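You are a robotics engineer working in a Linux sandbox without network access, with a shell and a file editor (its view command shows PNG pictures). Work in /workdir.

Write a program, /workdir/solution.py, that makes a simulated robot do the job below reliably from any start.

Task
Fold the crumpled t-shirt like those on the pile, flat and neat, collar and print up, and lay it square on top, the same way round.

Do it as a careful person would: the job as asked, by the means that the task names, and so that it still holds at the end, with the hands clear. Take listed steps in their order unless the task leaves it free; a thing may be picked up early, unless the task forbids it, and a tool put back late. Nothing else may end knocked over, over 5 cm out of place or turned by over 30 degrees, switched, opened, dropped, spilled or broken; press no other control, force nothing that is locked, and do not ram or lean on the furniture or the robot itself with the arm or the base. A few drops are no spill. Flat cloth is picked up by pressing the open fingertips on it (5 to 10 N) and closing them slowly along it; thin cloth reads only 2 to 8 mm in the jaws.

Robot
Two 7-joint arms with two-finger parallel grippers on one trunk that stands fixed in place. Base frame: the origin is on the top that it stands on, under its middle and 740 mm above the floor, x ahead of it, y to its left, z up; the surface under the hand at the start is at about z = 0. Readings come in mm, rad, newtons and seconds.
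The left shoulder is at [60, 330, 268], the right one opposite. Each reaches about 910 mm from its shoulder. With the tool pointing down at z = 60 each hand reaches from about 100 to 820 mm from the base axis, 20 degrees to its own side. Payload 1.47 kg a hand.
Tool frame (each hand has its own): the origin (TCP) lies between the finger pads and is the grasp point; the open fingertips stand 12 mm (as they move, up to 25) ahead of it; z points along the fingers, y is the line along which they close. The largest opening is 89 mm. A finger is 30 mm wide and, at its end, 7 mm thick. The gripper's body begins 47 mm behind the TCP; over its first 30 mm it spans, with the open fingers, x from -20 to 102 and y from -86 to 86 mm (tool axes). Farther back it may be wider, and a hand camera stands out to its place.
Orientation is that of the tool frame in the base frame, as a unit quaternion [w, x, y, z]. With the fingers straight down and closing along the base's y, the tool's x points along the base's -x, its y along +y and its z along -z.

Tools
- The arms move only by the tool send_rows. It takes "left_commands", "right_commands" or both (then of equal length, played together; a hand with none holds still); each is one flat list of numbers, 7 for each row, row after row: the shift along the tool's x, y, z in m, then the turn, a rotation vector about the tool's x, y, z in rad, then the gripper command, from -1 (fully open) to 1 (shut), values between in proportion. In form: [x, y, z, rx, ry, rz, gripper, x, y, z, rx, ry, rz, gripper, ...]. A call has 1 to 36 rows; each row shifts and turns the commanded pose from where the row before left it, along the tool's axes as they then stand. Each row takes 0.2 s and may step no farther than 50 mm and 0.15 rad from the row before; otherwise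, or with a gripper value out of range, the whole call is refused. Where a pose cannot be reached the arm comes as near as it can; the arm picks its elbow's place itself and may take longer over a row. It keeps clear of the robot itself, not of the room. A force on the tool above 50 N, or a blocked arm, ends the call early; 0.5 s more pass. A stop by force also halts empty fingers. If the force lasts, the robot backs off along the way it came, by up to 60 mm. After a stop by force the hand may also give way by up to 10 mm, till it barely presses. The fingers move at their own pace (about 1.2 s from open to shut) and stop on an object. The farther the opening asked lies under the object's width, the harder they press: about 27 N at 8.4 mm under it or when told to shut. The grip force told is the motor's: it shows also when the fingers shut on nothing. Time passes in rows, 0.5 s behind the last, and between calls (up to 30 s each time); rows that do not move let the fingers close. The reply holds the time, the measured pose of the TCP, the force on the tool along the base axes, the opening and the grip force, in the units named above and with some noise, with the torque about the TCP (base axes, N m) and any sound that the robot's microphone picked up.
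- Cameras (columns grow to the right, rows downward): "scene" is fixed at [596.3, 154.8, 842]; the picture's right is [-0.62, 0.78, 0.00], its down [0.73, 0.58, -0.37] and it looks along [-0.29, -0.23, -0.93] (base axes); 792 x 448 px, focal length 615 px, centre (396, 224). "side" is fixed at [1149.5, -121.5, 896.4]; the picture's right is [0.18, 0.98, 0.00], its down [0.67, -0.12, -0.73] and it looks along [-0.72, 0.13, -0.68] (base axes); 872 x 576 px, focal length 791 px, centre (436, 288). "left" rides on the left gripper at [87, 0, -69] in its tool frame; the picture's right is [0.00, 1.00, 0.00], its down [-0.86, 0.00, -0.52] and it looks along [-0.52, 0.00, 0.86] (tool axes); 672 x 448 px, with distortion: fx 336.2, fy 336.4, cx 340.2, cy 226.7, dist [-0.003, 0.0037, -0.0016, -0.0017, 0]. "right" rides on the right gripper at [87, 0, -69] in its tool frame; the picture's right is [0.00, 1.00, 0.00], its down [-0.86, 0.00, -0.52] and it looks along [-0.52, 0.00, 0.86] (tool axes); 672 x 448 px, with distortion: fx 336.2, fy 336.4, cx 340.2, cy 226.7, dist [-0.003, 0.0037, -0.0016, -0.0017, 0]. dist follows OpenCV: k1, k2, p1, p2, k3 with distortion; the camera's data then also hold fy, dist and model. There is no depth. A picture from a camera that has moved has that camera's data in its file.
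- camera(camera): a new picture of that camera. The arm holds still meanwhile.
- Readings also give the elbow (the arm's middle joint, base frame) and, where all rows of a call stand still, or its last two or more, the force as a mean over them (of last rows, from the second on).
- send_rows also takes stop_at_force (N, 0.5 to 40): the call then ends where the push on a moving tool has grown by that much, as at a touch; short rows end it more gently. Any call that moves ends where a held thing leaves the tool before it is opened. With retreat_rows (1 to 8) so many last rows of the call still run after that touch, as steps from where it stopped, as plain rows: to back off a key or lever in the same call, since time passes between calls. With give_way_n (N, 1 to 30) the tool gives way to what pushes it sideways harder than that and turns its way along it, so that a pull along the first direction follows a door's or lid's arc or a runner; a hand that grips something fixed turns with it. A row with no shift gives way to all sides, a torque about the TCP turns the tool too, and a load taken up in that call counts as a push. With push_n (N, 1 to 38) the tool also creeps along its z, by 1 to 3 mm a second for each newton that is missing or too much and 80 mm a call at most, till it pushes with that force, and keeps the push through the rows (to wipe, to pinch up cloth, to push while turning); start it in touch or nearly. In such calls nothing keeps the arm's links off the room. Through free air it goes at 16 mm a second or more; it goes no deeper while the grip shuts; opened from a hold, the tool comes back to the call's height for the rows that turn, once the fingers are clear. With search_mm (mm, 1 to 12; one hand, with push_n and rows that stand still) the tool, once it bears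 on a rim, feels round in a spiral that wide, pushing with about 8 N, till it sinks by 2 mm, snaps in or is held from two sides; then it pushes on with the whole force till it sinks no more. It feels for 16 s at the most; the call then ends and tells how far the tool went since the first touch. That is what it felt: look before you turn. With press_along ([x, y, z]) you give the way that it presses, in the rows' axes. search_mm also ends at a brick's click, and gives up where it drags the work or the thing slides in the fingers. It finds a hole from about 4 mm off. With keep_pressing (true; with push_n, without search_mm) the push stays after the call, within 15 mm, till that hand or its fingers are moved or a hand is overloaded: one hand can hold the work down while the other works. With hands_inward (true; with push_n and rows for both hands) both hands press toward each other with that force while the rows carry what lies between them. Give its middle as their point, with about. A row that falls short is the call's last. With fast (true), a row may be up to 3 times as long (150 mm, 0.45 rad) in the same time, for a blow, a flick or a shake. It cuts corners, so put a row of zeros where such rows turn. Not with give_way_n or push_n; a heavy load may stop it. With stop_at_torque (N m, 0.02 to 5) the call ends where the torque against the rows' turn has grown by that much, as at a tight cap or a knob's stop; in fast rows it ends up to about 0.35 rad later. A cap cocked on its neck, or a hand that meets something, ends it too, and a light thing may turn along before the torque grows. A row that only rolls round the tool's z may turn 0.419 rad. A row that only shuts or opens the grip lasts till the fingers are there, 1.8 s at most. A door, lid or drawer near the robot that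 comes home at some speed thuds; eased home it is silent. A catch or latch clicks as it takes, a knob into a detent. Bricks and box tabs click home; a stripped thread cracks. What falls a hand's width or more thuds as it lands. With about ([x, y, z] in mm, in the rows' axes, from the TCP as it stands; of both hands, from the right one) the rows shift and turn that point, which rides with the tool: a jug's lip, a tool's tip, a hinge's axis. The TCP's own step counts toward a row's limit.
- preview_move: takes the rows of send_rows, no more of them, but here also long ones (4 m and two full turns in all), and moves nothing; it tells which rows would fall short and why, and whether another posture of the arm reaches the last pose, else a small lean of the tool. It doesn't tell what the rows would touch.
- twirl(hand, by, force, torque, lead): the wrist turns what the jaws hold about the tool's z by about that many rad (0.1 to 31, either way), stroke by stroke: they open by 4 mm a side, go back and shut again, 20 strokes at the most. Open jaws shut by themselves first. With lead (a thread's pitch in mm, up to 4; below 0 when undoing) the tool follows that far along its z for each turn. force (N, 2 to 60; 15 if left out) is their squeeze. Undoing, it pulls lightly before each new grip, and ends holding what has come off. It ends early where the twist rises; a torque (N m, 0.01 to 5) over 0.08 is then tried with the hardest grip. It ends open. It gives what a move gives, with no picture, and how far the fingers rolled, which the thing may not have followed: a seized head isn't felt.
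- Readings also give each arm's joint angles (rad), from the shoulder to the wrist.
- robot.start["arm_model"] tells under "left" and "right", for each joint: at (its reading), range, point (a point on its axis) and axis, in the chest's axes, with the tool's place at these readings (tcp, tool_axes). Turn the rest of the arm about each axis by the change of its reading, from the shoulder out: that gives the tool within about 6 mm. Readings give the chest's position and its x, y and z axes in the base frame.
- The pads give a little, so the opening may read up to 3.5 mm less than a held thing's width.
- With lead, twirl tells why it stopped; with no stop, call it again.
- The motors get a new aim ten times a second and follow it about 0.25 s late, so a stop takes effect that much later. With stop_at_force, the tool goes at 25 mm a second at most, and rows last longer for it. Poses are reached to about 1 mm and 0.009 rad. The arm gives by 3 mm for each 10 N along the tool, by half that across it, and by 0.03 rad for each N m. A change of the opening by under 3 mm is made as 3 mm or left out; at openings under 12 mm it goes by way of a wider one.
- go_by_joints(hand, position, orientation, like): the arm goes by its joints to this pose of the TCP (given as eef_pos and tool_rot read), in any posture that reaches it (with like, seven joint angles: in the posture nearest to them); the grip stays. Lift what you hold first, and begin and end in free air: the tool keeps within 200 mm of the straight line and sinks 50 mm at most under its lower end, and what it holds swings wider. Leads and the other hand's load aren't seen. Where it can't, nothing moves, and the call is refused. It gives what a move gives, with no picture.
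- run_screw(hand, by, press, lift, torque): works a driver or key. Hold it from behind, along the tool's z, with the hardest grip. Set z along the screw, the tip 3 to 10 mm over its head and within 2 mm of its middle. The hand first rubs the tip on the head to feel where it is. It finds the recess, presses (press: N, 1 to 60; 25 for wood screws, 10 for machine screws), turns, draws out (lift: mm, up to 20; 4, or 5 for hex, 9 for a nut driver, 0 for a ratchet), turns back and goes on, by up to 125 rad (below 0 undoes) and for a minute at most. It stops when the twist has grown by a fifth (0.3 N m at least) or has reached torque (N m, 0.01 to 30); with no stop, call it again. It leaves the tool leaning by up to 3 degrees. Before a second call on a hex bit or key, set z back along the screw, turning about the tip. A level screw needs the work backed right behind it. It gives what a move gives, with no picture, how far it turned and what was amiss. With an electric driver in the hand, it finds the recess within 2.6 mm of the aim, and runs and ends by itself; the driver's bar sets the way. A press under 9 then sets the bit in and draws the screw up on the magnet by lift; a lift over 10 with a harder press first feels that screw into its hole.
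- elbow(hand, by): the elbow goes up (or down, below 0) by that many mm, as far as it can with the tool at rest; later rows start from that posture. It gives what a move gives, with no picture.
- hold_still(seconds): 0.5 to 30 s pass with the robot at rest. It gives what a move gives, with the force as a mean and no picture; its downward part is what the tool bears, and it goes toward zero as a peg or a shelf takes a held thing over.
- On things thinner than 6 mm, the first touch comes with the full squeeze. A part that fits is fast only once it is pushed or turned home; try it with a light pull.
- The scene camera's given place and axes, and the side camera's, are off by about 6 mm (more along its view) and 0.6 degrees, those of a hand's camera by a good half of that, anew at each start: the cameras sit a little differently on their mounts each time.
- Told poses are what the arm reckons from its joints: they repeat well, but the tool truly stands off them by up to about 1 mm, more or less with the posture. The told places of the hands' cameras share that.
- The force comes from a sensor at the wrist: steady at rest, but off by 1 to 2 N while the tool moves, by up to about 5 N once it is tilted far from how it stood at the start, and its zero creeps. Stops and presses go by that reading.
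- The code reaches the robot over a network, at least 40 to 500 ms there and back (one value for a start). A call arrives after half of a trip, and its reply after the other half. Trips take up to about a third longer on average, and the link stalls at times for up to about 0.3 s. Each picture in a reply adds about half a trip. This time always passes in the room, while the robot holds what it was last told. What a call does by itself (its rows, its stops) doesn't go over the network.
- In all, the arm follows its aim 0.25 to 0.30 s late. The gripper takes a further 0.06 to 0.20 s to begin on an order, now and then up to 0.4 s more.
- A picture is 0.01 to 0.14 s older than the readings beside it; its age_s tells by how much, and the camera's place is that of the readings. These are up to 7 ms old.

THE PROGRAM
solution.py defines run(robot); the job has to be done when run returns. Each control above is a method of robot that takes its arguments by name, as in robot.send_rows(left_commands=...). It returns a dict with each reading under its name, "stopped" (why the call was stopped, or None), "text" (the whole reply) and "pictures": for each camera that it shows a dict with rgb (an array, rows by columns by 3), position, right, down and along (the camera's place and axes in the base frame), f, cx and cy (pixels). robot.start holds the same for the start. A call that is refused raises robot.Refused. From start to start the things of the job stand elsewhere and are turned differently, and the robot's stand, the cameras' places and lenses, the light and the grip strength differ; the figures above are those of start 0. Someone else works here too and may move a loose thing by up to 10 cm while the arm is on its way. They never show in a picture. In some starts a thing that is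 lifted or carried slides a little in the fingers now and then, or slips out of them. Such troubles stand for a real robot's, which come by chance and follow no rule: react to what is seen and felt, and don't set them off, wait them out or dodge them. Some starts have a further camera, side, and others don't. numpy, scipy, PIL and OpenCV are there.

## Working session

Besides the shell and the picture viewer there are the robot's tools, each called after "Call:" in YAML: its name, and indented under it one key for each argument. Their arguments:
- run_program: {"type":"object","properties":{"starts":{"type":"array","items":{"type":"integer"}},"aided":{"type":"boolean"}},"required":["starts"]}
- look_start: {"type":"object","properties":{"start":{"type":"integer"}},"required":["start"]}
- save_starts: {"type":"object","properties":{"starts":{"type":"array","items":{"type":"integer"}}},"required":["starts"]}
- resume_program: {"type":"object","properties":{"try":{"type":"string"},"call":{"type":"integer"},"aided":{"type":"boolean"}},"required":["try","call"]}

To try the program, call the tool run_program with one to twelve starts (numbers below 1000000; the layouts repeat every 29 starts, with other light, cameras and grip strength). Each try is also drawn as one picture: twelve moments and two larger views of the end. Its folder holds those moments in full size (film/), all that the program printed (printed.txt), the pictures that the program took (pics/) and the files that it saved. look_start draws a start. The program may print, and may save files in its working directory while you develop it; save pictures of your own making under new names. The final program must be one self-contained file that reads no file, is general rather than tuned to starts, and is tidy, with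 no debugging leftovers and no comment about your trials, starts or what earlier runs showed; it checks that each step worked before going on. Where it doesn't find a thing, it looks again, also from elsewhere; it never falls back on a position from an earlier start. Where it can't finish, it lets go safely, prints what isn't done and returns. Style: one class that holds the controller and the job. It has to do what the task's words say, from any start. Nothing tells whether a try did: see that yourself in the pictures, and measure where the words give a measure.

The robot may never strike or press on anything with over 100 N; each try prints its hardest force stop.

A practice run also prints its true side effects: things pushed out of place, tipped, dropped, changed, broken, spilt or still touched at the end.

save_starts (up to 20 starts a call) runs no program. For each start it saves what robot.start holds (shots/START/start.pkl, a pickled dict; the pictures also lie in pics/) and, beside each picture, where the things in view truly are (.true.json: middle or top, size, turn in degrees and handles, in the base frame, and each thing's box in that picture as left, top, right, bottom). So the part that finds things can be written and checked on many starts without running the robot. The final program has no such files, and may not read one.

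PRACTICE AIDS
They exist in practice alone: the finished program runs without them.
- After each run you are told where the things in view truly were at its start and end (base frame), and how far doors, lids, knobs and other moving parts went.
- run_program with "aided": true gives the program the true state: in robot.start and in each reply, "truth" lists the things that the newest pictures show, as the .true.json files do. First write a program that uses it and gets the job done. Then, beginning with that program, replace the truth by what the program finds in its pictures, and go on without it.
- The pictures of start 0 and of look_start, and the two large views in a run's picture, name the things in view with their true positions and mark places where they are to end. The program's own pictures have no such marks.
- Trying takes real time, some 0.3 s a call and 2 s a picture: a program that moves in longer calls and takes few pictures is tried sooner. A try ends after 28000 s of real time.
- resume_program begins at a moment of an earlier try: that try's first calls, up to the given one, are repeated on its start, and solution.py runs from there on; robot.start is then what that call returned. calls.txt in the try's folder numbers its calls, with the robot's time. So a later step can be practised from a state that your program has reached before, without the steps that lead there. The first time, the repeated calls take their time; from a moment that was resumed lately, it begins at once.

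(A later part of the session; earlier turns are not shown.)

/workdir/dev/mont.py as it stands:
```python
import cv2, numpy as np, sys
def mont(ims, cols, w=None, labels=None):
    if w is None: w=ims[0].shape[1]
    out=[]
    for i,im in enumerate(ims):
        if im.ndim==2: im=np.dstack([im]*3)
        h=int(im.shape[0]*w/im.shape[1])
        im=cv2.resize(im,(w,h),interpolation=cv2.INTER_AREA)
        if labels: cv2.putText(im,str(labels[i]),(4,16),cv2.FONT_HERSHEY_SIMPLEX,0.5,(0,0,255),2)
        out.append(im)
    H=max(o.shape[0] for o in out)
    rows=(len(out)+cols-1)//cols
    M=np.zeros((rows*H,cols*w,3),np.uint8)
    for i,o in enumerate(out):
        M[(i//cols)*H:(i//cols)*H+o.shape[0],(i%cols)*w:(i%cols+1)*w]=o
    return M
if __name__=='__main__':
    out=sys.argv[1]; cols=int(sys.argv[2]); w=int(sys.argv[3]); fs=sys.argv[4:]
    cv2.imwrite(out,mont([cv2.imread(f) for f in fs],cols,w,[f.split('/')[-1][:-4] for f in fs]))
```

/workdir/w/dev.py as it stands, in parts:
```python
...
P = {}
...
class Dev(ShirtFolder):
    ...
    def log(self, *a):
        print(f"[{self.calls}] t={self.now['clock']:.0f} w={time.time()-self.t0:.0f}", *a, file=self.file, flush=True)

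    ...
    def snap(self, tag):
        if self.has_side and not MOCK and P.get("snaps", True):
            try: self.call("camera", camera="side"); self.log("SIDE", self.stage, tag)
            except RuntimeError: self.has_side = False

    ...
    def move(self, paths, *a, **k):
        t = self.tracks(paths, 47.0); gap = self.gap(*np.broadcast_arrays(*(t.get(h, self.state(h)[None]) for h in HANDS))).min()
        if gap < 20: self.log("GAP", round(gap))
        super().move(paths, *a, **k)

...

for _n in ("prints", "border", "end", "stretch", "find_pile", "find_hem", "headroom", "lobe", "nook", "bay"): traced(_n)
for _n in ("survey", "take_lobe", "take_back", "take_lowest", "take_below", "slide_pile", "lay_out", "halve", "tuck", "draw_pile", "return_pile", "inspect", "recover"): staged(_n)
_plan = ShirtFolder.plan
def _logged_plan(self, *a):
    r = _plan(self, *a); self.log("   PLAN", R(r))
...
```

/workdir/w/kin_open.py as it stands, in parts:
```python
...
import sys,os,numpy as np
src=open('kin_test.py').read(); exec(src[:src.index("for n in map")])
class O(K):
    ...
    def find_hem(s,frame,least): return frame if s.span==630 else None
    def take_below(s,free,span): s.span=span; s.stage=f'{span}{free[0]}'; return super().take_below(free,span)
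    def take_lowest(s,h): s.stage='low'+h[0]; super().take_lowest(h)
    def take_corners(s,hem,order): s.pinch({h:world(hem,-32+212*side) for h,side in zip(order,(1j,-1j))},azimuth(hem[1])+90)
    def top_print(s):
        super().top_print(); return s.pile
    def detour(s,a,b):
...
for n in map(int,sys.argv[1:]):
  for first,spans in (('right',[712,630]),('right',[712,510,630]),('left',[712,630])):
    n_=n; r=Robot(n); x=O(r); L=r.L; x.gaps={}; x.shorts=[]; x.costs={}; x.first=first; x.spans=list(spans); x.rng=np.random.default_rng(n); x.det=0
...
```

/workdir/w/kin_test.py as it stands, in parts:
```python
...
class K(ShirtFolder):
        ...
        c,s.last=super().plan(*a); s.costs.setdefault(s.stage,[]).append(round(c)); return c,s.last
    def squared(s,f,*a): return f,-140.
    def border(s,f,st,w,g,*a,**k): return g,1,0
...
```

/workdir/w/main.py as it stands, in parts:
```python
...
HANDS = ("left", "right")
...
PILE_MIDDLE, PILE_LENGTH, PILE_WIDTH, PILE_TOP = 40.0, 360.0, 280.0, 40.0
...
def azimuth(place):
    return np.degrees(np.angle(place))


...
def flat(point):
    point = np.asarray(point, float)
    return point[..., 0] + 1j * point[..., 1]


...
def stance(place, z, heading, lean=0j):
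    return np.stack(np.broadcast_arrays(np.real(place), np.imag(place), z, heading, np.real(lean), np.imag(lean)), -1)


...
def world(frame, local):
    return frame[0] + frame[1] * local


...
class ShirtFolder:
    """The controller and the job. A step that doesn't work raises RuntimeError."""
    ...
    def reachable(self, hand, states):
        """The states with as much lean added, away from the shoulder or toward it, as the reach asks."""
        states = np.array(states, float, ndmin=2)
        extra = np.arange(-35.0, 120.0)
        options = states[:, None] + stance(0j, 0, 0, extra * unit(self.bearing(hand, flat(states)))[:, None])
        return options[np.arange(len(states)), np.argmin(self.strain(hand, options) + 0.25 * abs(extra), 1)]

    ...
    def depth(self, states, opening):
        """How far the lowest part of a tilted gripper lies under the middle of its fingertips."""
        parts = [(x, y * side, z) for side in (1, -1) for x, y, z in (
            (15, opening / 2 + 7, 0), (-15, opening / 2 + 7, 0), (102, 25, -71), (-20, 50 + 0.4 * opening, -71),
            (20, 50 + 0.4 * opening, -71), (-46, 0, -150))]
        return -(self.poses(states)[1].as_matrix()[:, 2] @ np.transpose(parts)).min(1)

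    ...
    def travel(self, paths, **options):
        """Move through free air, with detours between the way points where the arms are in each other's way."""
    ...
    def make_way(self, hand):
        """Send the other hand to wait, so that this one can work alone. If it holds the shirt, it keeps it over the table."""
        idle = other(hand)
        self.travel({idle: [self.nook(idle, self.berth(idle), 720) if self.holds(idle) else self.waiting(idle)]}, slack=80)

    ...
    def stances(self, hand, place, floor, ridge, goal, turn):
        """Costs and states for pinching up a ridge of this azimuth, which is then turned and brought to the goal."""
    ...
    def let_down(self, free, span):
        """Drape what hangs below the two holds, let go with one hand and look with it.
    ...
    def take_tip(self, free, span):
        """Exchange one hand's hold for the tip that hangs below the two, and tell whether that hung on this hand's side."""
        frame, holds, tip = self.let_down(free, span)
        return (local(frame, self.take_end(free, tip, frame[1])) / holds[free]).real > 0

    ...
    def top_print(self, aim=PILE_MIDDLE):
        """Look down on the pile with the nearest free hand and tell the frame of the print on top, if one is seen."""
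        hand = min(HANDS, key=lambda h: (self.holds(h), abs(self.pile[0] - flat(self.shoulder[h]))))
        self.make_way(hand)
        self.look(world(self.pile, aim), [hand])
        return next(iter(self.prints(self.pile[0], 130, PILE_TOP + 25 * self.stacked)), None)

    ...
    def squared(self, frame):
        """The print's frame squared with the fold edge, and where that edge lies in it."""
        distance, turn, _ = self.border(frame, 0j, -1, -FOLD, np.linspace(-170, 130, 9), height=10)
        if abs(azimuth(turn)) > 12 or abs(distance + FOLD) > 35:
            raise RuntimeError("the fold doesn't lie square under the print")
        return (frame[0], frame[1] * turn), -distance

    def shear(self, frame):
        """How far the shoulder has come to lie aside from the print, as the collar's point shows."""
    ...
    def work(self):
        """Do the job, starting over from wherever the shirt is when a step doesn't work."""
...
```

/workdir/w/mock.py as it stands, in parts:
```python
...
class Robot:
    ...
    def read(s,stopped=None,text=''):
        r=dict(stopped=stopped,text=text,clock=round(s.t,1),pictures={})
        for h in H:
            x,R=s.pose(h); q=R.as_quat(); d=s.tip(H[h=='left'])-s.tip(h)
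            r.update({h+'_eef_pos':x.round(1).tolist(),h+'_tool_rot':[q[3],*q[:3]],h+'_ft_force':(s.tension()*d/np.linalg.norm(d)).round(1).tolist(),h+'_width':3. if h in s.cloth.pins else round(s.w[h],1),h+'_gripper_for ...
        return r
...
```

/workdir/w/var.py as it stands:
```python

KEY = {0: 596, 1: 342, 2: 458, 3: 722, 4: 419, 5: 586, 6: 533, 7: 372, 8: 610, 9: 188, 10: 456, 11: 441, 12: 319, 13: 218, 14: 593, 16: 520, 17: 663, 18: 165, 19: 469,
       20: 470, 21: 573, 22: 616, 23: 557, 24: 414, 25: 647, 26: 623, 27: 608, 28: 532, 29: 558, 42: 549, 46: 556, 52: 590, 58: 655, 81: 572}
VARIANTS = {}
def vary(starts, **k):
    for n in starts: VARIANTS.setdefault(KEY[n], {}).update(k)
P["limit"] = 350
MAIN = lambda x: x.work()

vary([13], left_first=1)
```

```bash
cd /workdir/w; sed -n 720,1168p main.py
```

```text
        With a floor, the holds are set down on it. With gaze, each hand ends tilted so far back along the cloth."""
        middle, line = (holds["left"] + holds["right"]) / 2, holds["left"] - holds["right"]
        angle = 90 + wrap(azimuth(frame[1] * line) - 90)
        ways = [(world(frame, middle + way * offset), angle, span, z, 0j) for offset, z in path]
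        here, facing, _ = self.pair()
        self.carry([(here + (ways[0][0] - here) * 0.25, facing + (angle - facing) * 0.25, span, path[0][1], 0j), ways[0]], rest=2, slack=60)
        ways[-1] = (*ways[-1][:4], -frame[1] * way * gaze)
        if floor is not None:
            z, lean = self.landing([world(frame, holds[h]) for h in HANDS], floor, -frame[1] * way, self.splay(angle, span))
            ways[-1] = (*ways[-1][:2], (span + abs(line)) / 2, np.maximum(ways[-1][3], z + 20), lean)
            ways.append((world(frame, middle), angle, abs(line), z, lean))
        self.carry(ways[1:], step=step, slack=60)

    # ------------------------------------------------------------------ the job

    def survey(self):
        """Find the pile and the table's edge."""
        for h in HANDS:
            self.unwind(h)
        self.view()
        for elsewhere in (None, 450 + 400j, 650 + 100j, 500 - 350j):
            if elsewhere is not None:
                self.look(elsewhere, z=520)
            if self.find_pile(450 + 0j, 750) and self.find_brink():
                places = patch(300, 440, -100, 100, 10.0)
                self.middle = places.flat[np.argmin(self.trespass(places) + 0.3 * abs(places - 400))]
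                if not self.home:
                    robot = local(self.brink, 0j)
                    room = abs(robot.real) + abs(robot.imag - local(self.brink, world(self.pile, PILE_MIDDLE)).imag)
                    self.leeway = max(min(ROOM - room, self.headroom() - 50), 0)
                return
        raise RuntimeError("the pile or the table's edge is not in sight")

    def take_lobe(self):
        """Pinch the lobe that sticks out farthest from the lying shirt, and tell with which hand."""
        places = patch(0, 900, -700, 700, 4.0)
        for elsewhere in (None, 420, 420 - 250j, 420 + 250j):
            if elsewhere is not None:
                self.look(elsewhere)
            inside = ndimage.distance_transform_edt(self.cloth(places, 40) > 0.3)
            if inside.max() > 8:
                break
        else:
            if self.stacked:
                return self.take_back()
            raise RuntimeError("the shirt is not in sight")
        middle = places.flat[inside.argmax()]
        self.look(middle)
        hand, place, ridge = self.lobe(self.outline(middle, 360, height=12))
        self.make_way(hand)
        self.pinch({hand: place}, ridge, thickness=20)
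        return hand

    def lobe(self, points):
        """The hand, the place and the ridge for the point that is farthest from the cloth's broad parts."""
        cells = np.round([(points.real - points.real.min()) / 3, (points.imag - points.imag.min()) / 3]).astype(int) + 1
        mask = np.zeros(cells.max(1) + 2, bool)
        mask[tuple(cells)] = True
        inside = 3 * ndimage.distance_transform_edt(ndimage.binary_fill_holes(mask))
        out, nearest = ndimage.distance_transform_edt(inside < min(45, inside.max()), return_indices=True)
        efforts = np.array([self.effort({h: points}, 0) + 15 * (h == "left") for h in HANDS])
        k = np.argmax(3 * out[tuple(cells)] - 0.5 * efforts.min(0) - 0.3 * excess(self.trespass(points) + 15))
        way = flat(cells[:, k] - nearest[:, cells[0, k], cells[1, k]])
        return (HANDS[efforts[:, k].argmin()], *self.end(points[abs(points - points[k]) < 75], way or 1))

    def take_back(self):
        """Pinch the shirt that lies badly on the pile by a shoulder, and tell with which hand."""
        frame = self.top_print() or self.pile
        self.make_way("right")
        self.pinch({"right": world(frame, SHOULDER - 30 + 90j)}, azimuth(-frame[1]), opening=60, thickness=14)
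        return "right"

    def take_end(self, free, near, way):
        """Pinch the end that the last picture shows trailing along way, with the other hand out of the way; tell where."""
        holder = other(free)
        place, ridge = self.end(self.outline(near, 300), way)
        arms = {holder: self.state(holder)[None], free: self.reachable(free, self.upright(free, place, 0))}
        if self.gap(arms["left"], arms["right"])[0] < 25:
            self.travel({holder: [self.nook(holder, flat(self.tip(holder)), 200, [arms[free][0]])]}, slack=200)
            self.look(place, [free], 370)
            place, ridge = self.end(self.outline(place, 300), way)
        return self.pinch({free: place}, ridge)[free]

    def take_lowest(self, holder):
        """Let the shirt hang from one hand, trail its lowest tip on the table and take that with the other."""
        free = other(holder)
        path = self.moments({holder: 0j}, 1, [(-120, 800), (-70, 720), (410, 500), (430, 400)])
        cloth = [(place + side, weight) for place, weight in ((-70, 0.1), (0, 1), (90, 1), (200, 0.3), (340, 0.05)) for side in (80j, -80j)]
        _, frame = self.plan(cloth, path, {holder: 430, free: 50})
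        here = self.state(holder)
        way = [self.upright(holder, world(frame, places[holder]), z) for places, z in path]
        self.travel({free: [self.waiting(free)] * 2, holder: [stance(flat(here), max(here[2], 380), here[3]), way[0]]}, rest=3, slack=60)
        self.move({holder: way[1:]}, slack=60)
        self.look(world(frame, 100), [free], 370)
        self.take_end(free, world(frame, 100), -frame[1])

    def spread(self):
        """Raise both holds, draw them apart and tell how far they go."""
        half = 0.5j * np.clip(norm(self.tip("left") - self.tip("right")) - 20, 250, 560)
        self.travel({h: [self.state(h) + stance(0j, max(70 - self.tip(h)[2], 0), 0), self.upright(h, self.middle + side, 560)]
                     for h, side in zip(HANDS, (half, -half))}, slack=60)
        return self.stretch(730, 3.0)

    def find_hem(self, frame, least):
        """The frame on the hem, pointing outward, if at least this share of a hem's outline is seen about here."""
        across = np.linspace(-1, 1, 13)
        bow = 20 * (1 - across ** 2)
        inner = np.r_[bow - 14 + 200j * across, -60 + 150j * across[::3], -40 + 195j, -40 - 195j, -65 + 190j, -65 - 190j]
        outer = np.r_[bow + 14 + 230j * across, -5 + 252j, -5 - 252j, -30 + 255j, -30 - 255j]
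        origins, ways = (grid.ravel() for grid in np.meshgrid(
            world(frame, patch(-110, 140, -130, 130, 8.0)), frame[1] * unit(np.arange(-24, 25, 3))))
        seen = self.cloth(world((origins[:, None], ways[:, None]), np.r_[inner, outer]))
        score = np.c_[seen[:, :len(inner)], -seen[:, len(inner):]].mean(1)
        best = score > score.max() - 0.01
        return (origins[best].mean(), unit(azimuth(ways[best].mean()))) if score.max() >= least else None

    def take_corners(self, hem, order):
        """Pinch the side seams just inside the corners of the hem; order tells which hand takes which."""
        points, places = local(hem, self.outline(hem[0], 330)), {}
        for h, side in zip(order, (1j, -1j)):
            near = points[abs(points - 220 * side) < 70]
            start = (self.extreme(near, 1 + side) if len(near) else 220 * side) - 32 - 60 * side
            places[h] = world(hem, start + side * (min(self.edge(hem, start, side, 60), 85) - 18))
        self.pinch(places, azimuth(hem[1]) + 90)

    def drape_site(self, free, span, side):
        """The cost, the frame, the holds, the path and the place of the lowest tip for draping what hangs below two holds."""
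        holds = {"left": side * span / 2, "right": -side * span / 2}
        if span > SPANS[2]:
            path, tip = [(-110, 490), (170, 310)], 0.4 * holds[free]
            cloth = [(tip + 20 + 50j, 1), (tip + 20 - 50j, 1), (tip - 80, 1), (-tip, 0.05), (tip - 210, 0.1), (-tip - 210, 0.1)]
            then = {free: tip, other(free): 0.8 * holds[other(free)] - 230}
        else:
            path, tip = [(-60, 575), (180, 335)], 130 - 0.3 * holds[free] if span < SPANS[1] else -20
            cloth = [(place, weight) for way in (1j, -1j) for place, weight in (
                (10 + SIDE * way, 1), (-30 + SIDE * way, 1), (-90 + SIDE * way, 0.2), (tip, 0.5), (-230 + 150 * way, 0.03), (-300, 0.02))]
            then = {"left": side * 210 - 30, "right": -side * 210 - 30}
        return (*self.plan(cloth, self.moments(holds, -1, path), then), holds, path, tip)

    def let_down(self, free, span):
        """Drape what hangs below the two holds, let go with one hand and look with it.

        Tells the frame of the drape, the holds in it, and where the lowest tip is expected."""
        holder = other(free)
        _, frame, holds, path, tip = min((self.drape_site(free, span, side) for side in (1j, -1j)), key=lambda site: site[0])
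        self.drape(frame, holds, -1, path, span - 12)
        tip = world(frame, tip)
        nook = self.nook(free, world(frame, 0.55 * holds[free] - 235), 120, shun=tip)
        aside = self.nook(holder, world(frame, 0.8 * holds[holder] - 230), 200, [nook, self.upright(free, tip, 0)])
        self.travel({free: [nook], holder: [aside]}, slack=80)
        self.release([free], opening=60)
        self.look(tip, [free], 400)
        return frame, holds, tip

    def take_tip(self, free, span):
        """Exchange one hand's hold for the tip that hangs below the two, and tell whether that hung on this hand's side."""
        frame, holds, tip = self.let_down(free, span)
        return (local(frame, self.take_end(free, tip, frame[1])) / holds[free]).real > 0

    def take_hem(self, free, span):
        """Tell whether the hem hangs below the two holds. If it does, exchange them for its corners."""
        holder = other(free)
        frame, holds, _ = self.let_down(free, span)
        if not self.find_hem(frame, 0.91):
            return False
        self.travel({holder: [self.nook(holder, world(frame, 0.5 * holds[holder] - 245), 120)]}, slack=80)
        self.release([holder], opening=60)
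        self.look(world(frame, -40))
        hem = self.find_hem(frame, 0.75)
        if not hem:
            raise RuntimeError("the hem doesn't lie flat")
        self.take_corners(hem, HANDS if holds["left"].imag > 0 else HANDS[::-1])
        return True

    def take_first(self):
        """Get one hand a hold on the shirt and the pile out of the way, and tell which hand that is."""
        holder = next((h for h in HANDS if self.holds(h)), None) or self.take_lobe()
        self.stacked = False
        home = self.home or self.pile
        depot = world(home, -1j * self.leeway), home[1]
        if abs(local(depot, self.pile[0]).imag) > 40:
            if holder == "left":
                self.take_lowest(holder)
                self.fingers([holder], [60])
                holder = "right"
            self.slide_pile(depot)
        return holder

    def open_out(self):
        """Go from tip to tip until the hands hold the two corners of the hem.

        Below a sleeve hangs the far corner of the hem, below these two the other sleeve, and below both sleeves the
        hem. How far the hands can be drawn apart tells which tips they hold, and so which of them has to let go."""
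        free, expected = other(self.take_first()), None
        self.take_lowest(other(free))
        while self.now["clock"] < PATIENCE:
            span = self.spread()
            held = (None, "one side", "sleeves", "diagonal")[np.searchsorted(SPANS, span)]
            if held == "diagonal":
                expected = "sleeves" if self.take_tip(free, span) else "one side"
            elif held == expected == "one side":
                free, expected = other(free), "sleeves"
                self.take_tip(free, span)
            elif expected and held == "sleeves" and self.take_hem(free, span):
                return
            else:
                free, expected = free if expected else other(free), None
                self.fingers([free], [60])
                self.take_lowest(other(free))
        raise RuntimeError("the hem doesn't come to hang straight")

    def share(self, frame, ends):
        """Give two local places to the hands, whichever way is easier."""
        return min((dict(zip(HANDS, order)) for order in (ends, ends[::-1])),
                   key=lambda holds: self.effort({h: world(frame, place) for h, place in holds.items()}, 0))

    def lay_out(self):
        """Lay the shirt out from its hem with the print up; the hem's end is let down in pleats."""
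        end = FOLD - 160
        path = [(-540, 695), (-245, 480), (-115, 372), (0, 250)]
        holds = {"left": end + 215j, "right": end - 215j}
        cloth = [(place, weight) for side in (1j, -1j) for place, weight in (
            (SHOULDER + 150 * side, 0.02), (50 + 270 * side, 0.02), (20 + 90 * side, 0.3), (FOLD + 80 * side, 0.5),
            (FOLD + SIDE * side, 1), (end + SIDE * side, 0.3))]
        _, frame = self.plan(cloth, self.moments(holds, -1, path + [(0, 30)]), {"left": FOLD + 210j, "right": FOLD - 210j})
        room = [abs(world(frame, holds[h] - path[-2][0] - 170) - flat(self.shoulder[h])) for h in HANDS]
        gaze = np.interp(room, (90, 160), (15, 45))
        span = self.spread()
        if not 360 < span < 510:
            raise RuntimeError("the hands don't hold the hem")
        self.drape(frame, holds, -1, path[:-1], span - 10, gaze=gaze)
        self.view()
        prints = [found for found in self.prints(frame[0], 190, 6) if abs(found[0] - self.pile[0]) > 60]
        if not prints or abs(azimuth(prints[0][1] / frame[1])) > 25:
            raise RuntimeError("the shirt doesn't come to lie with its print up")
        self.carry([(world(frame, end - offset), self.pair()[1], span - 15, z, 0j) for offset, z in (path[-1], (0, 32))], slack=60)
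        self.release(HANDS, opening=50)
        self.shirt = frame

    def find_shirt(self, z):
        """Look for the print where the shirt was laid, and from elsewhere if it isn't there."""
        for aside in (0, -120):
            self.look(world(self.shirt, 20) + aside)
            self.find_pile(self.pile[0], 130)
            frames = [frame for frame in self.prints(self.shirt[0], 160, z) if abs(frame[0] - self.pile[0]) > 150]
            if frames:
                return frames[0]
        raise RuntimeError("the print is not in sight")

    def halve(self):
        """Pinch both side seams at the fold, and drape the shirt with the hem half under the chest."""
        frame = self.find_shirt(6)
        frame = frame[0], unit(azimuth(frame[1] + self.shirt[1]))
        widths = [min(self.edge(frame, FOLD - 40 * k, side, SIDE, band=12) + 10 * k for k in (0, 1)) for side in (1j, -1j)]
        if not 400 < sum(widths) < 520:
            raise RuntimeError("the shirt doesn't lie flat")
        ends = self.share(frame, [FOLD + 1 + side * (width - 18) for side, width in zip((1j, -1j), widths)])
        lip = 21
        holds = {h: FOLD + lip + 220j * np.sign(place.imag) for h, place in ends.items()}
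        path = self.drape_path(COLLAR - FOLD - lip, 30)
        crease = {"left": SHOULDER - 22 + 1j * CREASE, "right": FOLD + 18 + 1j * CREASE}
        cloth = [(crease["left"] + 10 + 20j, 1.5), (crease["left"] + 10 - 20j, 1.5), (40 + 1j * CREASE, 1), (crease["right"], 1),
                 (FOLD + 1j * SIDE, 0.1), (50 + 300j, 0.01), (COLLAR, 0.02), (40, 0.3), (FOLD, 0.3), (FOLD - 1j * CREASE, 0.05),
                 (FOLD - 180j, 0.02), (SHOULDER - 100j, 0.005)]
        _, site = self.plan(cloth, self.moments(holds, -1, path + [(0, 20)]), crease, self.bay())
        self.pinch({h: world(frame, place) for h, place in ends.items()}, azimuth(frame[1]) + 90,
                   {h: world(site, place) for h, place in holds.items()}, opening=2 * lip)
        self.hoist(200)
        self.drape(site, holds, -1, path, self.stretch(510, 3.5) - 5, floor=0)
        self.release(HANDS, -25 * site[1])
        self.shirt = site

    def overreach(self, pile):
        """By how much the far crease is beyond the right hand's reach if the pile stands in this frame."""
        farthest = world(pile, complex(FOLD + 18, CENTRE - CREASE - 10 - BEYOND))
        return abs(farthest - flat(self.shoulder["right"])) - REACH

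    def bay(self):
        """Where the pile has to stand for the right hand to reach across it: as little toward that hand as will do."""
        home = self.home or self.pile
        origins = world(home, 1j * np.arange(min(local(home, self.pile[0]).imag, 0), 400.0, 5.0))
        return origins[np.argmax(self.overreach((origins, home[1])) < 0)], home[1]

    def beside(self, frame, side, gap):
        """The state in which the left hand stands on the table this far from a side of the pile."""
        out = frame[1] * side
        place = world(frame, PILE_MIDDLE + side * (PILE_WIDTH / 2 + 18 + gap))
        state = self.reachable("left", stance(place, 10, azimuth(out)))
        lean, z = flat(state[0, 4:]), self.depth(state, self.grip["left"])[0] + (5 if self.grip["left"] < OPEN else -5)
        return stance(place + 0.5 * out * max((lean / out).real, 0), z, azimuth(out), lean)

    def shove(self, goal):
        """Slide the pile sideways toward this frame with the left hand's fingertips.

        Both tips have to meet the lowest shirt. Open, they keep the pile from turning; a hand that has to lean
        holds them together instead, and goes only a part of the way."""
        side = -1j * np.sign(local(self.pile, goal[0]).imag)
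        self.grip["left"] = OPEN
        lean = norm(self.beside(self.pile, side, 25)[4:])
        if lean > 5:
            self.grip["left"], way = 16, goal[0] - self.pile[0]
            goal = self.pile[0] + way * min(1, (40 + 4.5 * lean) / abs(way)), goal[1]
        start, end, clear = self.beside(self.pile, side, 25), self.beside(goal, side, 0), self.beside(goal, side, 25)
        self.make_way("left")
        self.travel({"left": [start + stance(0j, rise, 0) for rise in (160, 62)]}, slack=40)
        self.move({"left": [start]}, stop_at_force=8)
        if self.tip("left")[2] > start[2] + 7:
            raise RuntimeError("the fingers don't get down beside the pile")
        self.home = self.home or self.pile
        self.move({"left": [end]}, step=25)
        self.pile = goal
        self.move({"left": [clear, clear + stance(0j, 130, 0)]}, slack=40)

    def draw_pile(self):
        """Slide the pile as far toward the right hand as that needs to reach across it."""
        for _ in range(4):
            self.look(world(self.pile, PILE_MIDDLE), ["left"])
            if not self.find_pile(self.pile[0], 160):
                self.survey()
            if self.overreach(self.pile) < 14:
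                return
            self.shove(self.bay())
        raise RuntimeError("the pile doesn't come within reach")

    def top_print(self, aim=PILE_MIDDLE):
        """Look down on the pile with the nearest free hand and tell the frame of the print on top, if one is seen."""
        hand = min(HANDS, key=lambda h: (self.holds(h), abs(self.pile[0] - flat(self.shoulder[h]))))
        self.make_way(hand)
        self.look(world(self.pile, aim), [hand])
        return next(iter(self.prints(self.pile[0], 130, PILE_TOP + 25 * self.stacked)), None)

    def slide_pile(self, goal):
        """Slide the pile sideways to this frame; the print on top shows how far it has come."""
        before = None
        for _ in range(4):
            if abs(local(goal, self.pile[0]).imag) < 20:
                return
            before, start = before or self.top_print(), self.pile
            self.shove(goal)
            after = self.top_print()
            if before and after:
                self.pile = world(after, local(before, start[0])), start[1] * after[1] / before[1]
            before = after
        raise RuntimeError("the pile doesn't slide to its place")

    def return_pile(self):
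        if self.home:
            self.slide_pile(self.home)
            self.home = None

    def squared(self, frame):
        """The print's frame squared with the fold edge, and where that edge lies in it."""
        distance, turn, _ = self.border(frame, 0j, -1, -FOLD, np.linspace(-170, 130, 9), height=10)
        if abs(azimuth(turn)) > 12 or abs(distance + FOLD) > 35:
            raise RuntimeError("the fold doesn't lie square under the print")
        return (frame[0], frame[1] * turn), -distance

    def shear(self, frame):
        """How far the shoulder has come to lie aside from the print, as the collar's point shows."""
        places = patch(150, 260, 20, 120, 2.0)
        places = places[self.cloth(world(frame, places), 10) > 0.3]
        point = self.extreme(places, 1 + 0.15j) if len(places) else None
        if point is None or self.cloth(world(frame, point + np.array([16, 16 + 12j, 16 - 12j])), 10).max() > -0.5:
            return 0.0
        return 0.75 * np.clip(point.imag - NECK, -36, 12)

    def tuck(self):
        """Hang the halved shirt from one crease, lay its other side on the pile first and the rest back over that."""
        frame = self.find_shirt(10)
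        shear = {"left": 1j * self.shear(frame), "right": 0}
        frame, fold = self.squared(frame)
        lip, line = 28, CREASE - 6
        hang, far = SLEEVE + line - lip, lip - 2 * CREASE - 4
        path = [(offset, z + PILE_TOP) for offset, z in (
            (far + hang - 235, hang + 35), (far + 85 - BEYOND, 355), (far - BEYOND, 280), (far + 25 - BEYOND, 260), (far + 45, 225), (-35, 70))]
        shoulder = min(self.edge(frame, 1j * CREASE + shear["left"], 1, SHOULDER, height=10), SHOULDER + 10, 2 * fold - HEM + 5)
        options = shoulder - np.arange(22.0, 70.0, 4.0) + 1j * line + shear["left"]
        ends = {"left": options[np.argmin(np.maximum(self.on_pile(world(frame, options)), -36))], "right": complex(fold + 18, line)}
        site = world(self.pile, complex(PILE_MIDDLE - (fold + COLLAR - 22) / 2, CENTRE)), self.pile[1]
        taken = self.pinch({h: world(frame, end) for h, end in ends.items()}, azimuth(frame[1]),
                           {h: world(site, end - 1j * lip) for h, end in ends.items()}, opening=62, force=8, thickness=12, least=4.4)
        holds = {h: local(frame, place) - shear[h] - 1j * (lip + 4) for h, place in taken.items()}
        self.hoist(200, -70j * frame[1])
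        span = self.stretch(abs(holds["left"] - holds["right"]) * 1.1, 4.5) - 4
        self.stacked = True
        self.drape(site, holds, 1j, path, span, floor=PILE_TOP + 8, step=30)
        self.release(HANDS, 25j * site[1])

    def inspect(self):
        """Compare the shirt on the pile with the pile's own top shirt."""
        frame = self.top_print(FOLD + 20 - 40j)
        if not frame:
            raise RuntimeError("the print doesn't show on top of the pile")
        offset, turn = local(self.pile, frame[0]), azimuth(frame[1] / self.pile[1])
        beyond = -self.on_pile(self.outline(world(self.pile, PILE_MIDDLE), 330, height=0, floor=PILE_TOP + 28, pile=True)).min()
        print(f"The print lies {offset.real:.0f} mm along and {offset.imag:.0f} mm across from the pile's, turned by {turn:.0f} degrees; "
              f"the cloth reaches {beyond:.0f} mm past the pile's edges.")
        if abs(offset.real) > 30 or abs(offset.imag) > 25 or abs(turn) > 8 or beyond > 27:
            raise RuntimeError("the shirt doesn't lie square on the pile")

    def attempt(self, *steps):
        """Run each of these steps, whether or not the ones before it work."""
        for step in steps:
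            try:
                step()
            except TROUBLE as trouble:
                print("While getting clear:", trouble)

    def put_down(self, hand):
        """Lay what a hand holds on the free part of the table."""
        self.travel({hand: [self.nook(hand, self.middle, z) for z in (500, 60)]}, slack=80)
        self.release([hand], opening=60)

    def recover(self, keep):
        """Get both arms free. With keep, one hand may keep its hold."""
        held = [h for h in HANDS if self.holds(h)][-1:]
        free = [h for h in HANDS if h not in held]
        self.attempt(lambda: self.fingers(free, [60]),
                     lambda: self.travel({h: [self.state(h) + stance(side, max(200 - self.tip(h)[2], 0), 0)] for h, side in zip(HANDS, (50j, -50j))}),
                     lambda: self.travel({h: [self.waiting(h)] for h in free}),
                     lambda: [self.unwind(h) for h in HANDS if self.wound(h)])
        if held and not keep:
            self.stacked = False
            self.attempt(lambda: self.put_down(held[0]), lambda: self.fingers(held, [60]))
        if keep and not any(map(self.holds, HANDS)):
            self.attempt(lambda: self.look(self.middle))

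    def work(self):
        """Do the job, starting over from wherever the shirt is when a step doesn't work."""
        for count in range(1, ATTEMPTS + 1):
            try:
                if not self.brink:
                    self.survey()
                for step in (self.open_out, self.lay_out, self.halve, self.draw_pile, self.tuck, self.inspect):
                    step()
                break
            except TROUBLE as trouble:
                again = count < ATTEMPTS and self.now["clock"] + OPENING_TIME < PATIENCE
                print("Starting over:" if again else "The shirt isn't folded neatly onto the pile:", trouble)
                self.recover(again)
                if not again:
                    break
        self.attempt(self.return_pile, lambda: self.travel({h: [self.waiting(h)] for h in HANDS}, slack=80))
        if self.home:
            print("The pile isn't back in its place.")


def run(robot):
    ShirtFolder(robot).work()
```

```bash
cd /workdir/w; cp main.py main_v8.py
python3 - <<'P'
s=open('dev.py').read()
s=s.replace('"take_lowest", "take_below", ','"take_lowest", "take_tip", "take_hem", ').replace('"nook", "bay")','"nook", "bay", "shear", "take_end")')
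open('dev.py','w').write(s)
s=open('kin_test.py').read()
s=s.replace("    def squared(s,f,*a)","    def shear(s,f): return 0.\n    def squared(s,f,*a)")
open('kin_test.py','w').write(s)
s=open('kin_open.py').read()
s=s.replace("    def take_below(s,free,span): s.span=span; s.stage=f'{span}{free[0]}'; return super().take_below(free,span)\n",
"    def let_down(s,free,span): s.span=span; s.stage=f'{span}{free[0]}'; return super().let_down(free,span)\n    def take_tip(s,free,span):\n        super().take_tip(free,span); return s.spans[0]==630\n")
s=s.replace("def top_print(s):\n        super().top_print()","def top_print(s,*a):\n        super().top_print(*a)")
s=s.replace("('left',[712,630]))","('left',[712,630]),('right',[560,712,300,712,630]))")
open('kin_open.py','w').write(s)
P
grep -n "clock" mock.py | head; cat /tmp/h.py; cat /tmp/ct.py; nproc
```

```text
74:        r=dict(stopped=stopped,text=text,clock=round(s.t,1),pictures={})
import glob,re,json,sys,numpy as np
N=['H0','H1','S2','S3','N']
for f in sorted(glob.glob(f'runs/{sys.argv[1]}_*/log.txt'),key=lambda f:int(f.split('start')[1].split('/')[0])):
    if len(sys.argv)>2 and f.split('start')[1].split('/')[0] not in sys.argv[2:]: continue
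    L=open(f).read().split('\n'); print(f); tips={}; w={}; T=None; stage=''
    for i,l in enumerate(L):
        m=re.findall(r'\|(\w) \[(-?\d+), (-?\d+), (-?\d+).*?\] w=([\d.]+)',l)
        for h,x,y,z,ww in m: tips[h]=np.array([int(x),int(y),int(z)]); w[h]=float(ww)
        if ' truth ' in l:
            c=json.loads(l[l.index('[['):l.index(']]')+2]); n=json.loads(l[l.index(']]')+3:l.index('{')]); T=np.array(c+[n])
        def near(p,flat=False):
            d=np.linalg.norm((T-p)[:,:2 if flat else 3],axis=1); k=np.argsort(d); return f'{N[k[0]]}:{d[k[0]]:.0f}/{N[k[1]]}:{d[k[1]]:.0f}'
        head=l.split(' w=')[0]
        if '=====' in l: stage=l.split()[-1]
        if 'PINCH' in l and stage not in ('halve','tuck','stack'):
            print('  ',head,'pinch',*[f"{h} {x},{y} {near(np.array([int(x),int(y),0]))}" for h,x,y in re.findall(r"'(\w)': \((-?\d+), (-?\d+)\)",l.split('}')[0])])
        if 'SIDE' in l and 'hang' in l and stage not in ('halve','tuck','stack'): print('  ',head,'  HANG',*[f'{h} {near(tips[h])} w={w[h]}' for h in 'lr'],'span %.0f'%np.linalg.norm(tips['l']-tips['r']),'z',*T[:,2])
        if 'FAILED' in l and 'FAILED' not in ''.join(L[i-3:i]) or '====' in l and 'lay_out' not in l and 'survey' not in l: print('  ',l[:110])
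        if 'PRINTS' in l and stage in ('lay_out','change_hands'): print('  ',head,l[l.index('PRINTS'):][:100])
import sys; sys.path.insert(0,'/workdir/dev')
from replay import *
import ast
for f in sorted(sum((glob.glob(f'runs/{b}_*/log.txt') for b in sys.argv[1:]),[])):
    L=open(f).read().split('\n'); d=f[:-8]
    i=next((k for k,l in enumerate(L) if 'SQUARED' in l),None); h=next((k for k,l in enumerate(L) if 'SIDE tuck hang' in l),None)
    if i is None or h is None: continue
    fr=lambda l:(lambda m:(complex(int(m[1]),int(m[2])),unit(float(m[3]))))(re.search(r"\((-?\d+), (-?\d+)\), '(-?[\d.]+)deg",l))
    frame=fr(L[i]); j=max(k for k in range(i) if 'FIND_PILE True' in L[k]); pile=fr(L[j-1])
    x=folder(pile,(5000+0j,1+0j)); vs=views_of(d); load(x,vs[0][2]); load(x,[v for v in vs if v[1]=='tuck'][0][2])
    P=patch(150,260,20,120,2.); c=x.cloth(world(frame,P),10)>0.3; tip=x.extreme(P[c],1+0.15j)
    fold=float(L[i].split(',')[-1][:-1]); side=x.edge(frame,fold+35,1j,SIDE,height=10)
    p=next(l for l in L[i:] if 'PINCH' in l); pin=[local(frame,complex(int(a),int(b))) for a,b in re.findall(r"'\w': \((-?\d+), (-?\d+)\)",p.split('}')[0])]
    t=L[h-1]; c=np.array(json.loads(t[t.index('[['):t.index(']]')+2])+[json.loads(t[t.index(']]')+3:t.index('{')])]); T=ast.literal_eval(t[t.index('{'):])
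    z=int(re.search(r'\|l \[-?\d+, -?\d+, (\d+)',[l for l in L[:h] if '|l' in l][-1])[1])
    print(d[5:].ljust(12),'tip',np.round(tip),'side',round(side),'pins',np.round(pin),'neck z',c[4,2]-z,'H0',c[0,2]-z,'S3',c[3,2]-z,'S2',c[2,2]-z,'C',round(T['centre'][2]-z),'turn',L[i-1].split(',')[1])
2
```

```bash
cd /workdir/w; (time (seq 0 28 | ALL=1 OMP_NUM_THREADS=1 OPENBLAS_NUM_THREADS=1 xargs -P 2 -n 5 python3 kin_open.py | sort -s -n > /tmp/ko.txt)) > /tmp/ko.time 2>&1 &
sleep 1; cd /workdir; ls runs 2>/dev/null | tail -3; ls; cat dev/replay.py; cat dev/show.py
```

```text
022_start51
022_start55
022_start56
dev
pics
runs
shots
solution.py
start0
w
import sys,glob,re,json,pickle,cv2,numpy as np
sys.path.insert(0,'/workdir/w'); import main as M
from main import *
class Rb: pass
def views_of(d):
    """list of (call number, stage, [pictures]) for the program's views"""
    vs=sorted(glob.glob(d+'/v*.jpg')); calls=[l for l in open(d+'/calls.txt')]
    pics=sorted(glob.glob(d+'/pics/*_left.png')+glob.glob(d+'/pics/*_right.png'))[2:]
    groups=[]
    for f in pics:
        n=int(f.split('/')[-1][:3])
        if groups and groups[-1][-1][0]==n-1 and f.endswith('right.png') and groups[-1][-1][1].endswith('left.png'): groups[-1].append((n,f))
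        else: groups.append([(n,f)])
    if len(groups)!=len(vs): print("(views differ)",end=" ")
    return [(int(v.split('/')[-1][1:4]),v.split('/')[-1][5:-4],[f for _,f in g]) for v,g in zip(vs,groups)]
def folder(pile=None,brink=None):
    x=ShirtFolder.__new__(ShirtFolder); x.white={}; x.pile=pile; x.brink=brink; x.now={h+'_elbow':[0,0,0] for h in HANDS}
    x.state=lambda h:np.zeros(6); x.body=lambda *a:(np.full((1,23,3),5000.),np.ones(23))
    return x
def load(x,fs):
    x.views=[]
    for f in fs:
        p=json.load(open(f[:-4]+'.json')); p['rgb']=cv2.imread(f)[...,::-1]; x.views.append(x.study('left' if 'left' in f else 'right',p))
import sys,re,glob,cv2,os
sys.path.insert(0,'/workdir/dev')
from mont import mont
# show.py out cols width kind(v|s|b) filter runs...
out,cols,w,kind,flt=sys.argv[1],int(sys.argv[2]),int(sys.argv[3]),sys.argv[4],sys.argv[5]
ims=[];labs=[]
for run in sys.argv[6:]:
    d=f'/workdir/runs/{run}'; items=[]
    tags=[(int(l[1:l.index(']')]),l.split('SIDE ')[1].strip()) for l in open(d+'/log.txt') if ' SIDE ' in l]
    fs=sorted(glob.glob(d+'/pics/*_side.png'))[-len(tags):] if tags else []
    if kind in 'sb': items+=[(k,t,f) for (k,t),f in zip(tags,fs)]
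    if kind in 'vb': items+=[(int(os.path.basename(f)[1:4]),'v '+os.path.basename(f)[5:-4],f) for f in glob.glob(d+'/v*.jpg')]
    for k,t,f in sorted(items):
        if re.search(flt,t):
            im=cv2.imread(f); ims.append(cv2.resize(im,(700,int(700*im.shape[0]/im.shape[1])))); labs.append(f"{run.split('start')[1]}:{k} {t}")
cv2.imwrite(out,mont(ims,cols,w,labs))
```

```bash
cd /workdir; cat >> /tmp/ct.py <<'P'
    print('     shear', round(x.shear(frame),1))
P
python3 /tmp/ct.py 022 2>&1 | tail -20; ls runs/022_start48; python3 dev/show.py /tmp/a.png 4 1600 b 'inspect|laid' 022_start48 022_start43 022_start56 022_start35
```

```text
022_start35  tip (216+66j) side 248 pins [ 159.+133.j -124.+132.j] neck z -119 H0 -110 S3 -185 S2 -463 C -158 turn  '2.6deg'
     shear -6.8
022_start40  tip (186+52j) side 227 pins [ 134.+133.j -136.+132.j] neck z -147 H0 -64 S3 -172 S2 -473 C -169 turn  '-3.7deg'
     shear -17.2
022_start43  tip (208+68j) side 237 pins [ 160.+132.j -120.+133.j] neck z -122 H0 -92 S3 -188 S2 -467 C -168 turn  '-1.2deg'
     shear -5.2
022_start48  tip (204+82j) side 237 pins [ 155.+132.j -126.+133.j] neck z -112 H0 -98 S3 -194 S2 -461 C -169 turn  '-1.6deg'
     shear 5.2
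022_start49  tip (198+58j) side 229 pins [ 141.+133.j -133.+133.j] neck z -126 H0 -78 S3 -172 S2 -462 C -166 turn  '-0.2deg'
     shear -12.8
(views differ) 022_start55  tip (204+76j) side 235 pins [ 161.+133.j -118.+133.j] neck z -117 H0 -93 S3 -189 S2 -464 C -163 turn  '-0.2deg'
     shear 0.8
022_start56  tip (208+70j) side 243 pins [ 159.+134.j -122.+133.j] neck z -128 H0 -92 S3 -179 S2 -474 C -166 turn  '-0.1deg'
     shear -3.8
calls.txt
film
film.png
log.txt
pics
plans.pkl
printed.txt
solution.py
v004_survey.jpg
v007_take_lobe.jpg
v013_slide_pile.jpg
v021_slide_pile.jpg
v025_take_lowest.jpg
v037_take_below.jpg
v049_take_below.jpg
v055_take_below.jpg
v064_lay_out.jpg
v070_halve.jpg
v081_draw_pile.jpg
v088_draw_pile.jpg
v092_tuck.jpg
v105_inspect.jpg
v109_slide_pile.jpg
v117_slide_pile.jpg
```

View /tmp/a.png

```text
read_image /tmp/a.png failed: ret.returncode=1, ret.stderr=b'convert: the picture is 6400x3600 pixels; each side may be at most 4096\n'
```

```bash
cd /workdir; python3 dev/show.py /tmp/a.png 4 440 b 'inspect|laid' 022_start48 022_start43 022_start56 022_start35; python3 -c "
import cv2; print(cv2.imread('/tmp/a.png').shape)"; ls runs/022_start48/film runs/022_start48/pics | tail -50
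```

```text
(990, 1760, 3)
033_left.json
033_left.png
042_side.json
042_side.png
050_left.json
050_left.png
058_side.json
058_side.png
065_left.json
065_left.png
072_left.json
072_left.png
073_right.json
073_right.png
081_side.json
081_side.png
083_left.json
083_left.png
084_right.json
084_right.png
090_left.json
090_left.png
091_right.json
091_right.png
099_side.json
099_side.png
105_left.json
105_left.png
114_left.json
114_left.png
115_side.json
115_side.png
117_left.json
117_left.png
118_right.json
118_right.png
125_side.json
125_side.png
128_side.json
128_side.png
133_left.json
133_left.png
134_side.json
134_side.png
138_left.json
138_left.png
147_left.json
147_left.png
148_side.json
148_side.png
```

View /tmp/a.png

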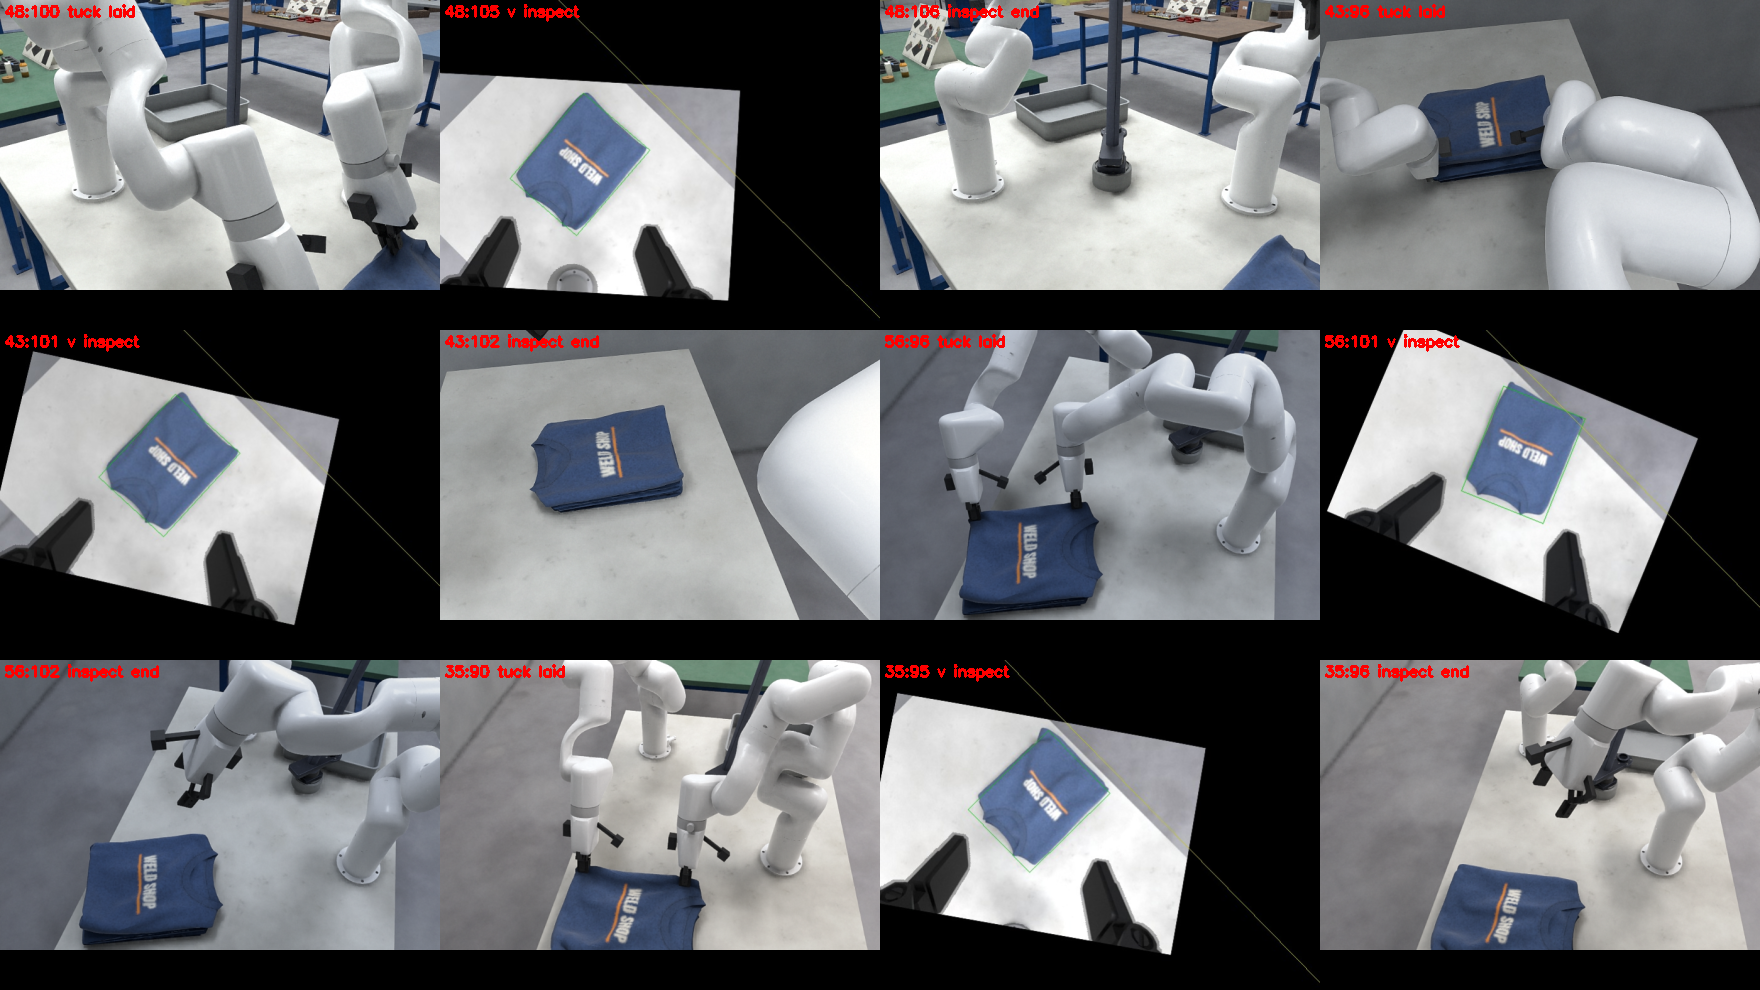

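```bash
cd /workdir/w; python3 - <<'P'
s=open('dev.py').read()
s=s.replace('''_plan = ShirtFolder.plan
''','''_inspect = Dev.inspect
def _pat(self, place, ridge, opening):
    self.stage = "pat"; self.log("===== pat", place, ridge, opening)
    place = world(self.pile, place)
    hand = min(HANDS, key=lambda h: abs(place - flat(self.shoulder[h])))
    cost, states = self.stances(hand, place, PILE_TOP, azimuth(self.pile[1]) + ridge, place, 0)
    state = self.reachable(hand, states[cost.argmin()])[0]
    self.make_way(hand)
    self.grip[hand] = opening
    low = self.depth(state[None], opening)[0]
    self.travel({hand: [state + stance(0j, low + z, 0) for z in (130, 70)]}, slack=40)
    self.move({hand: [state + stance(0j, low + 30, 0)]}, step=20, slack=40)
    self.move({hand: [state + stance(0j, low + 5, 0)]}, stop_at_force=5, slack=40)
    self.snap("pressed")
    self.move({hand: [state + stance(0j, low + z, 0) for z in (40, 130)]}, step=25, slack=40)
def _patted(self):
    bad = None
    for pat in [None] + P.pop("pats", []):
        if pat: _pat(self, *pat)
        try: _inspect(self); bad = None
        except RuntimeError as e: bad = e
    if bad: raise bad
    if P.pop("redo", 0): raise RuntimeError("forced redo")
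Dev.inspect = _patted
_plan = ShirtFolder.plan
''')
open('dev.py','w').write(s)
s=open('var.py').read()
s=s.replace('58: 655, 81: 572}','58: 655, 81: 572,\n       30: 336, 36: 426, 47: 30, 55: 515, 40: 223, 49: 3, 51: 142}')
s=s[:s.index('P["limit"]')]+'''P["limit"] = 375
MAIN = lambda x: x.work()

A, B, C = (-77 - 115j, 90, 89), (-118 - 112j, 0, 16), (-120 - 75j, 0, 89)
D, E = (-100 - 100j, 45, 50), (-120 + 75j, 0, 89)
vary([30, 40, 4, 24], pats=[A, C])
vary([36, 10, 8, 28], pats=[B, A])
vary([47, 55, 3, 16], pats=[C, B])
vary([40, 4, 8, 55, 3], redo=1)
'''
open('var.py','w').write(s)
P
cat /tmp/ko.time; cat /tmp/ko.txt | head -50
```

```text
(no output)
```

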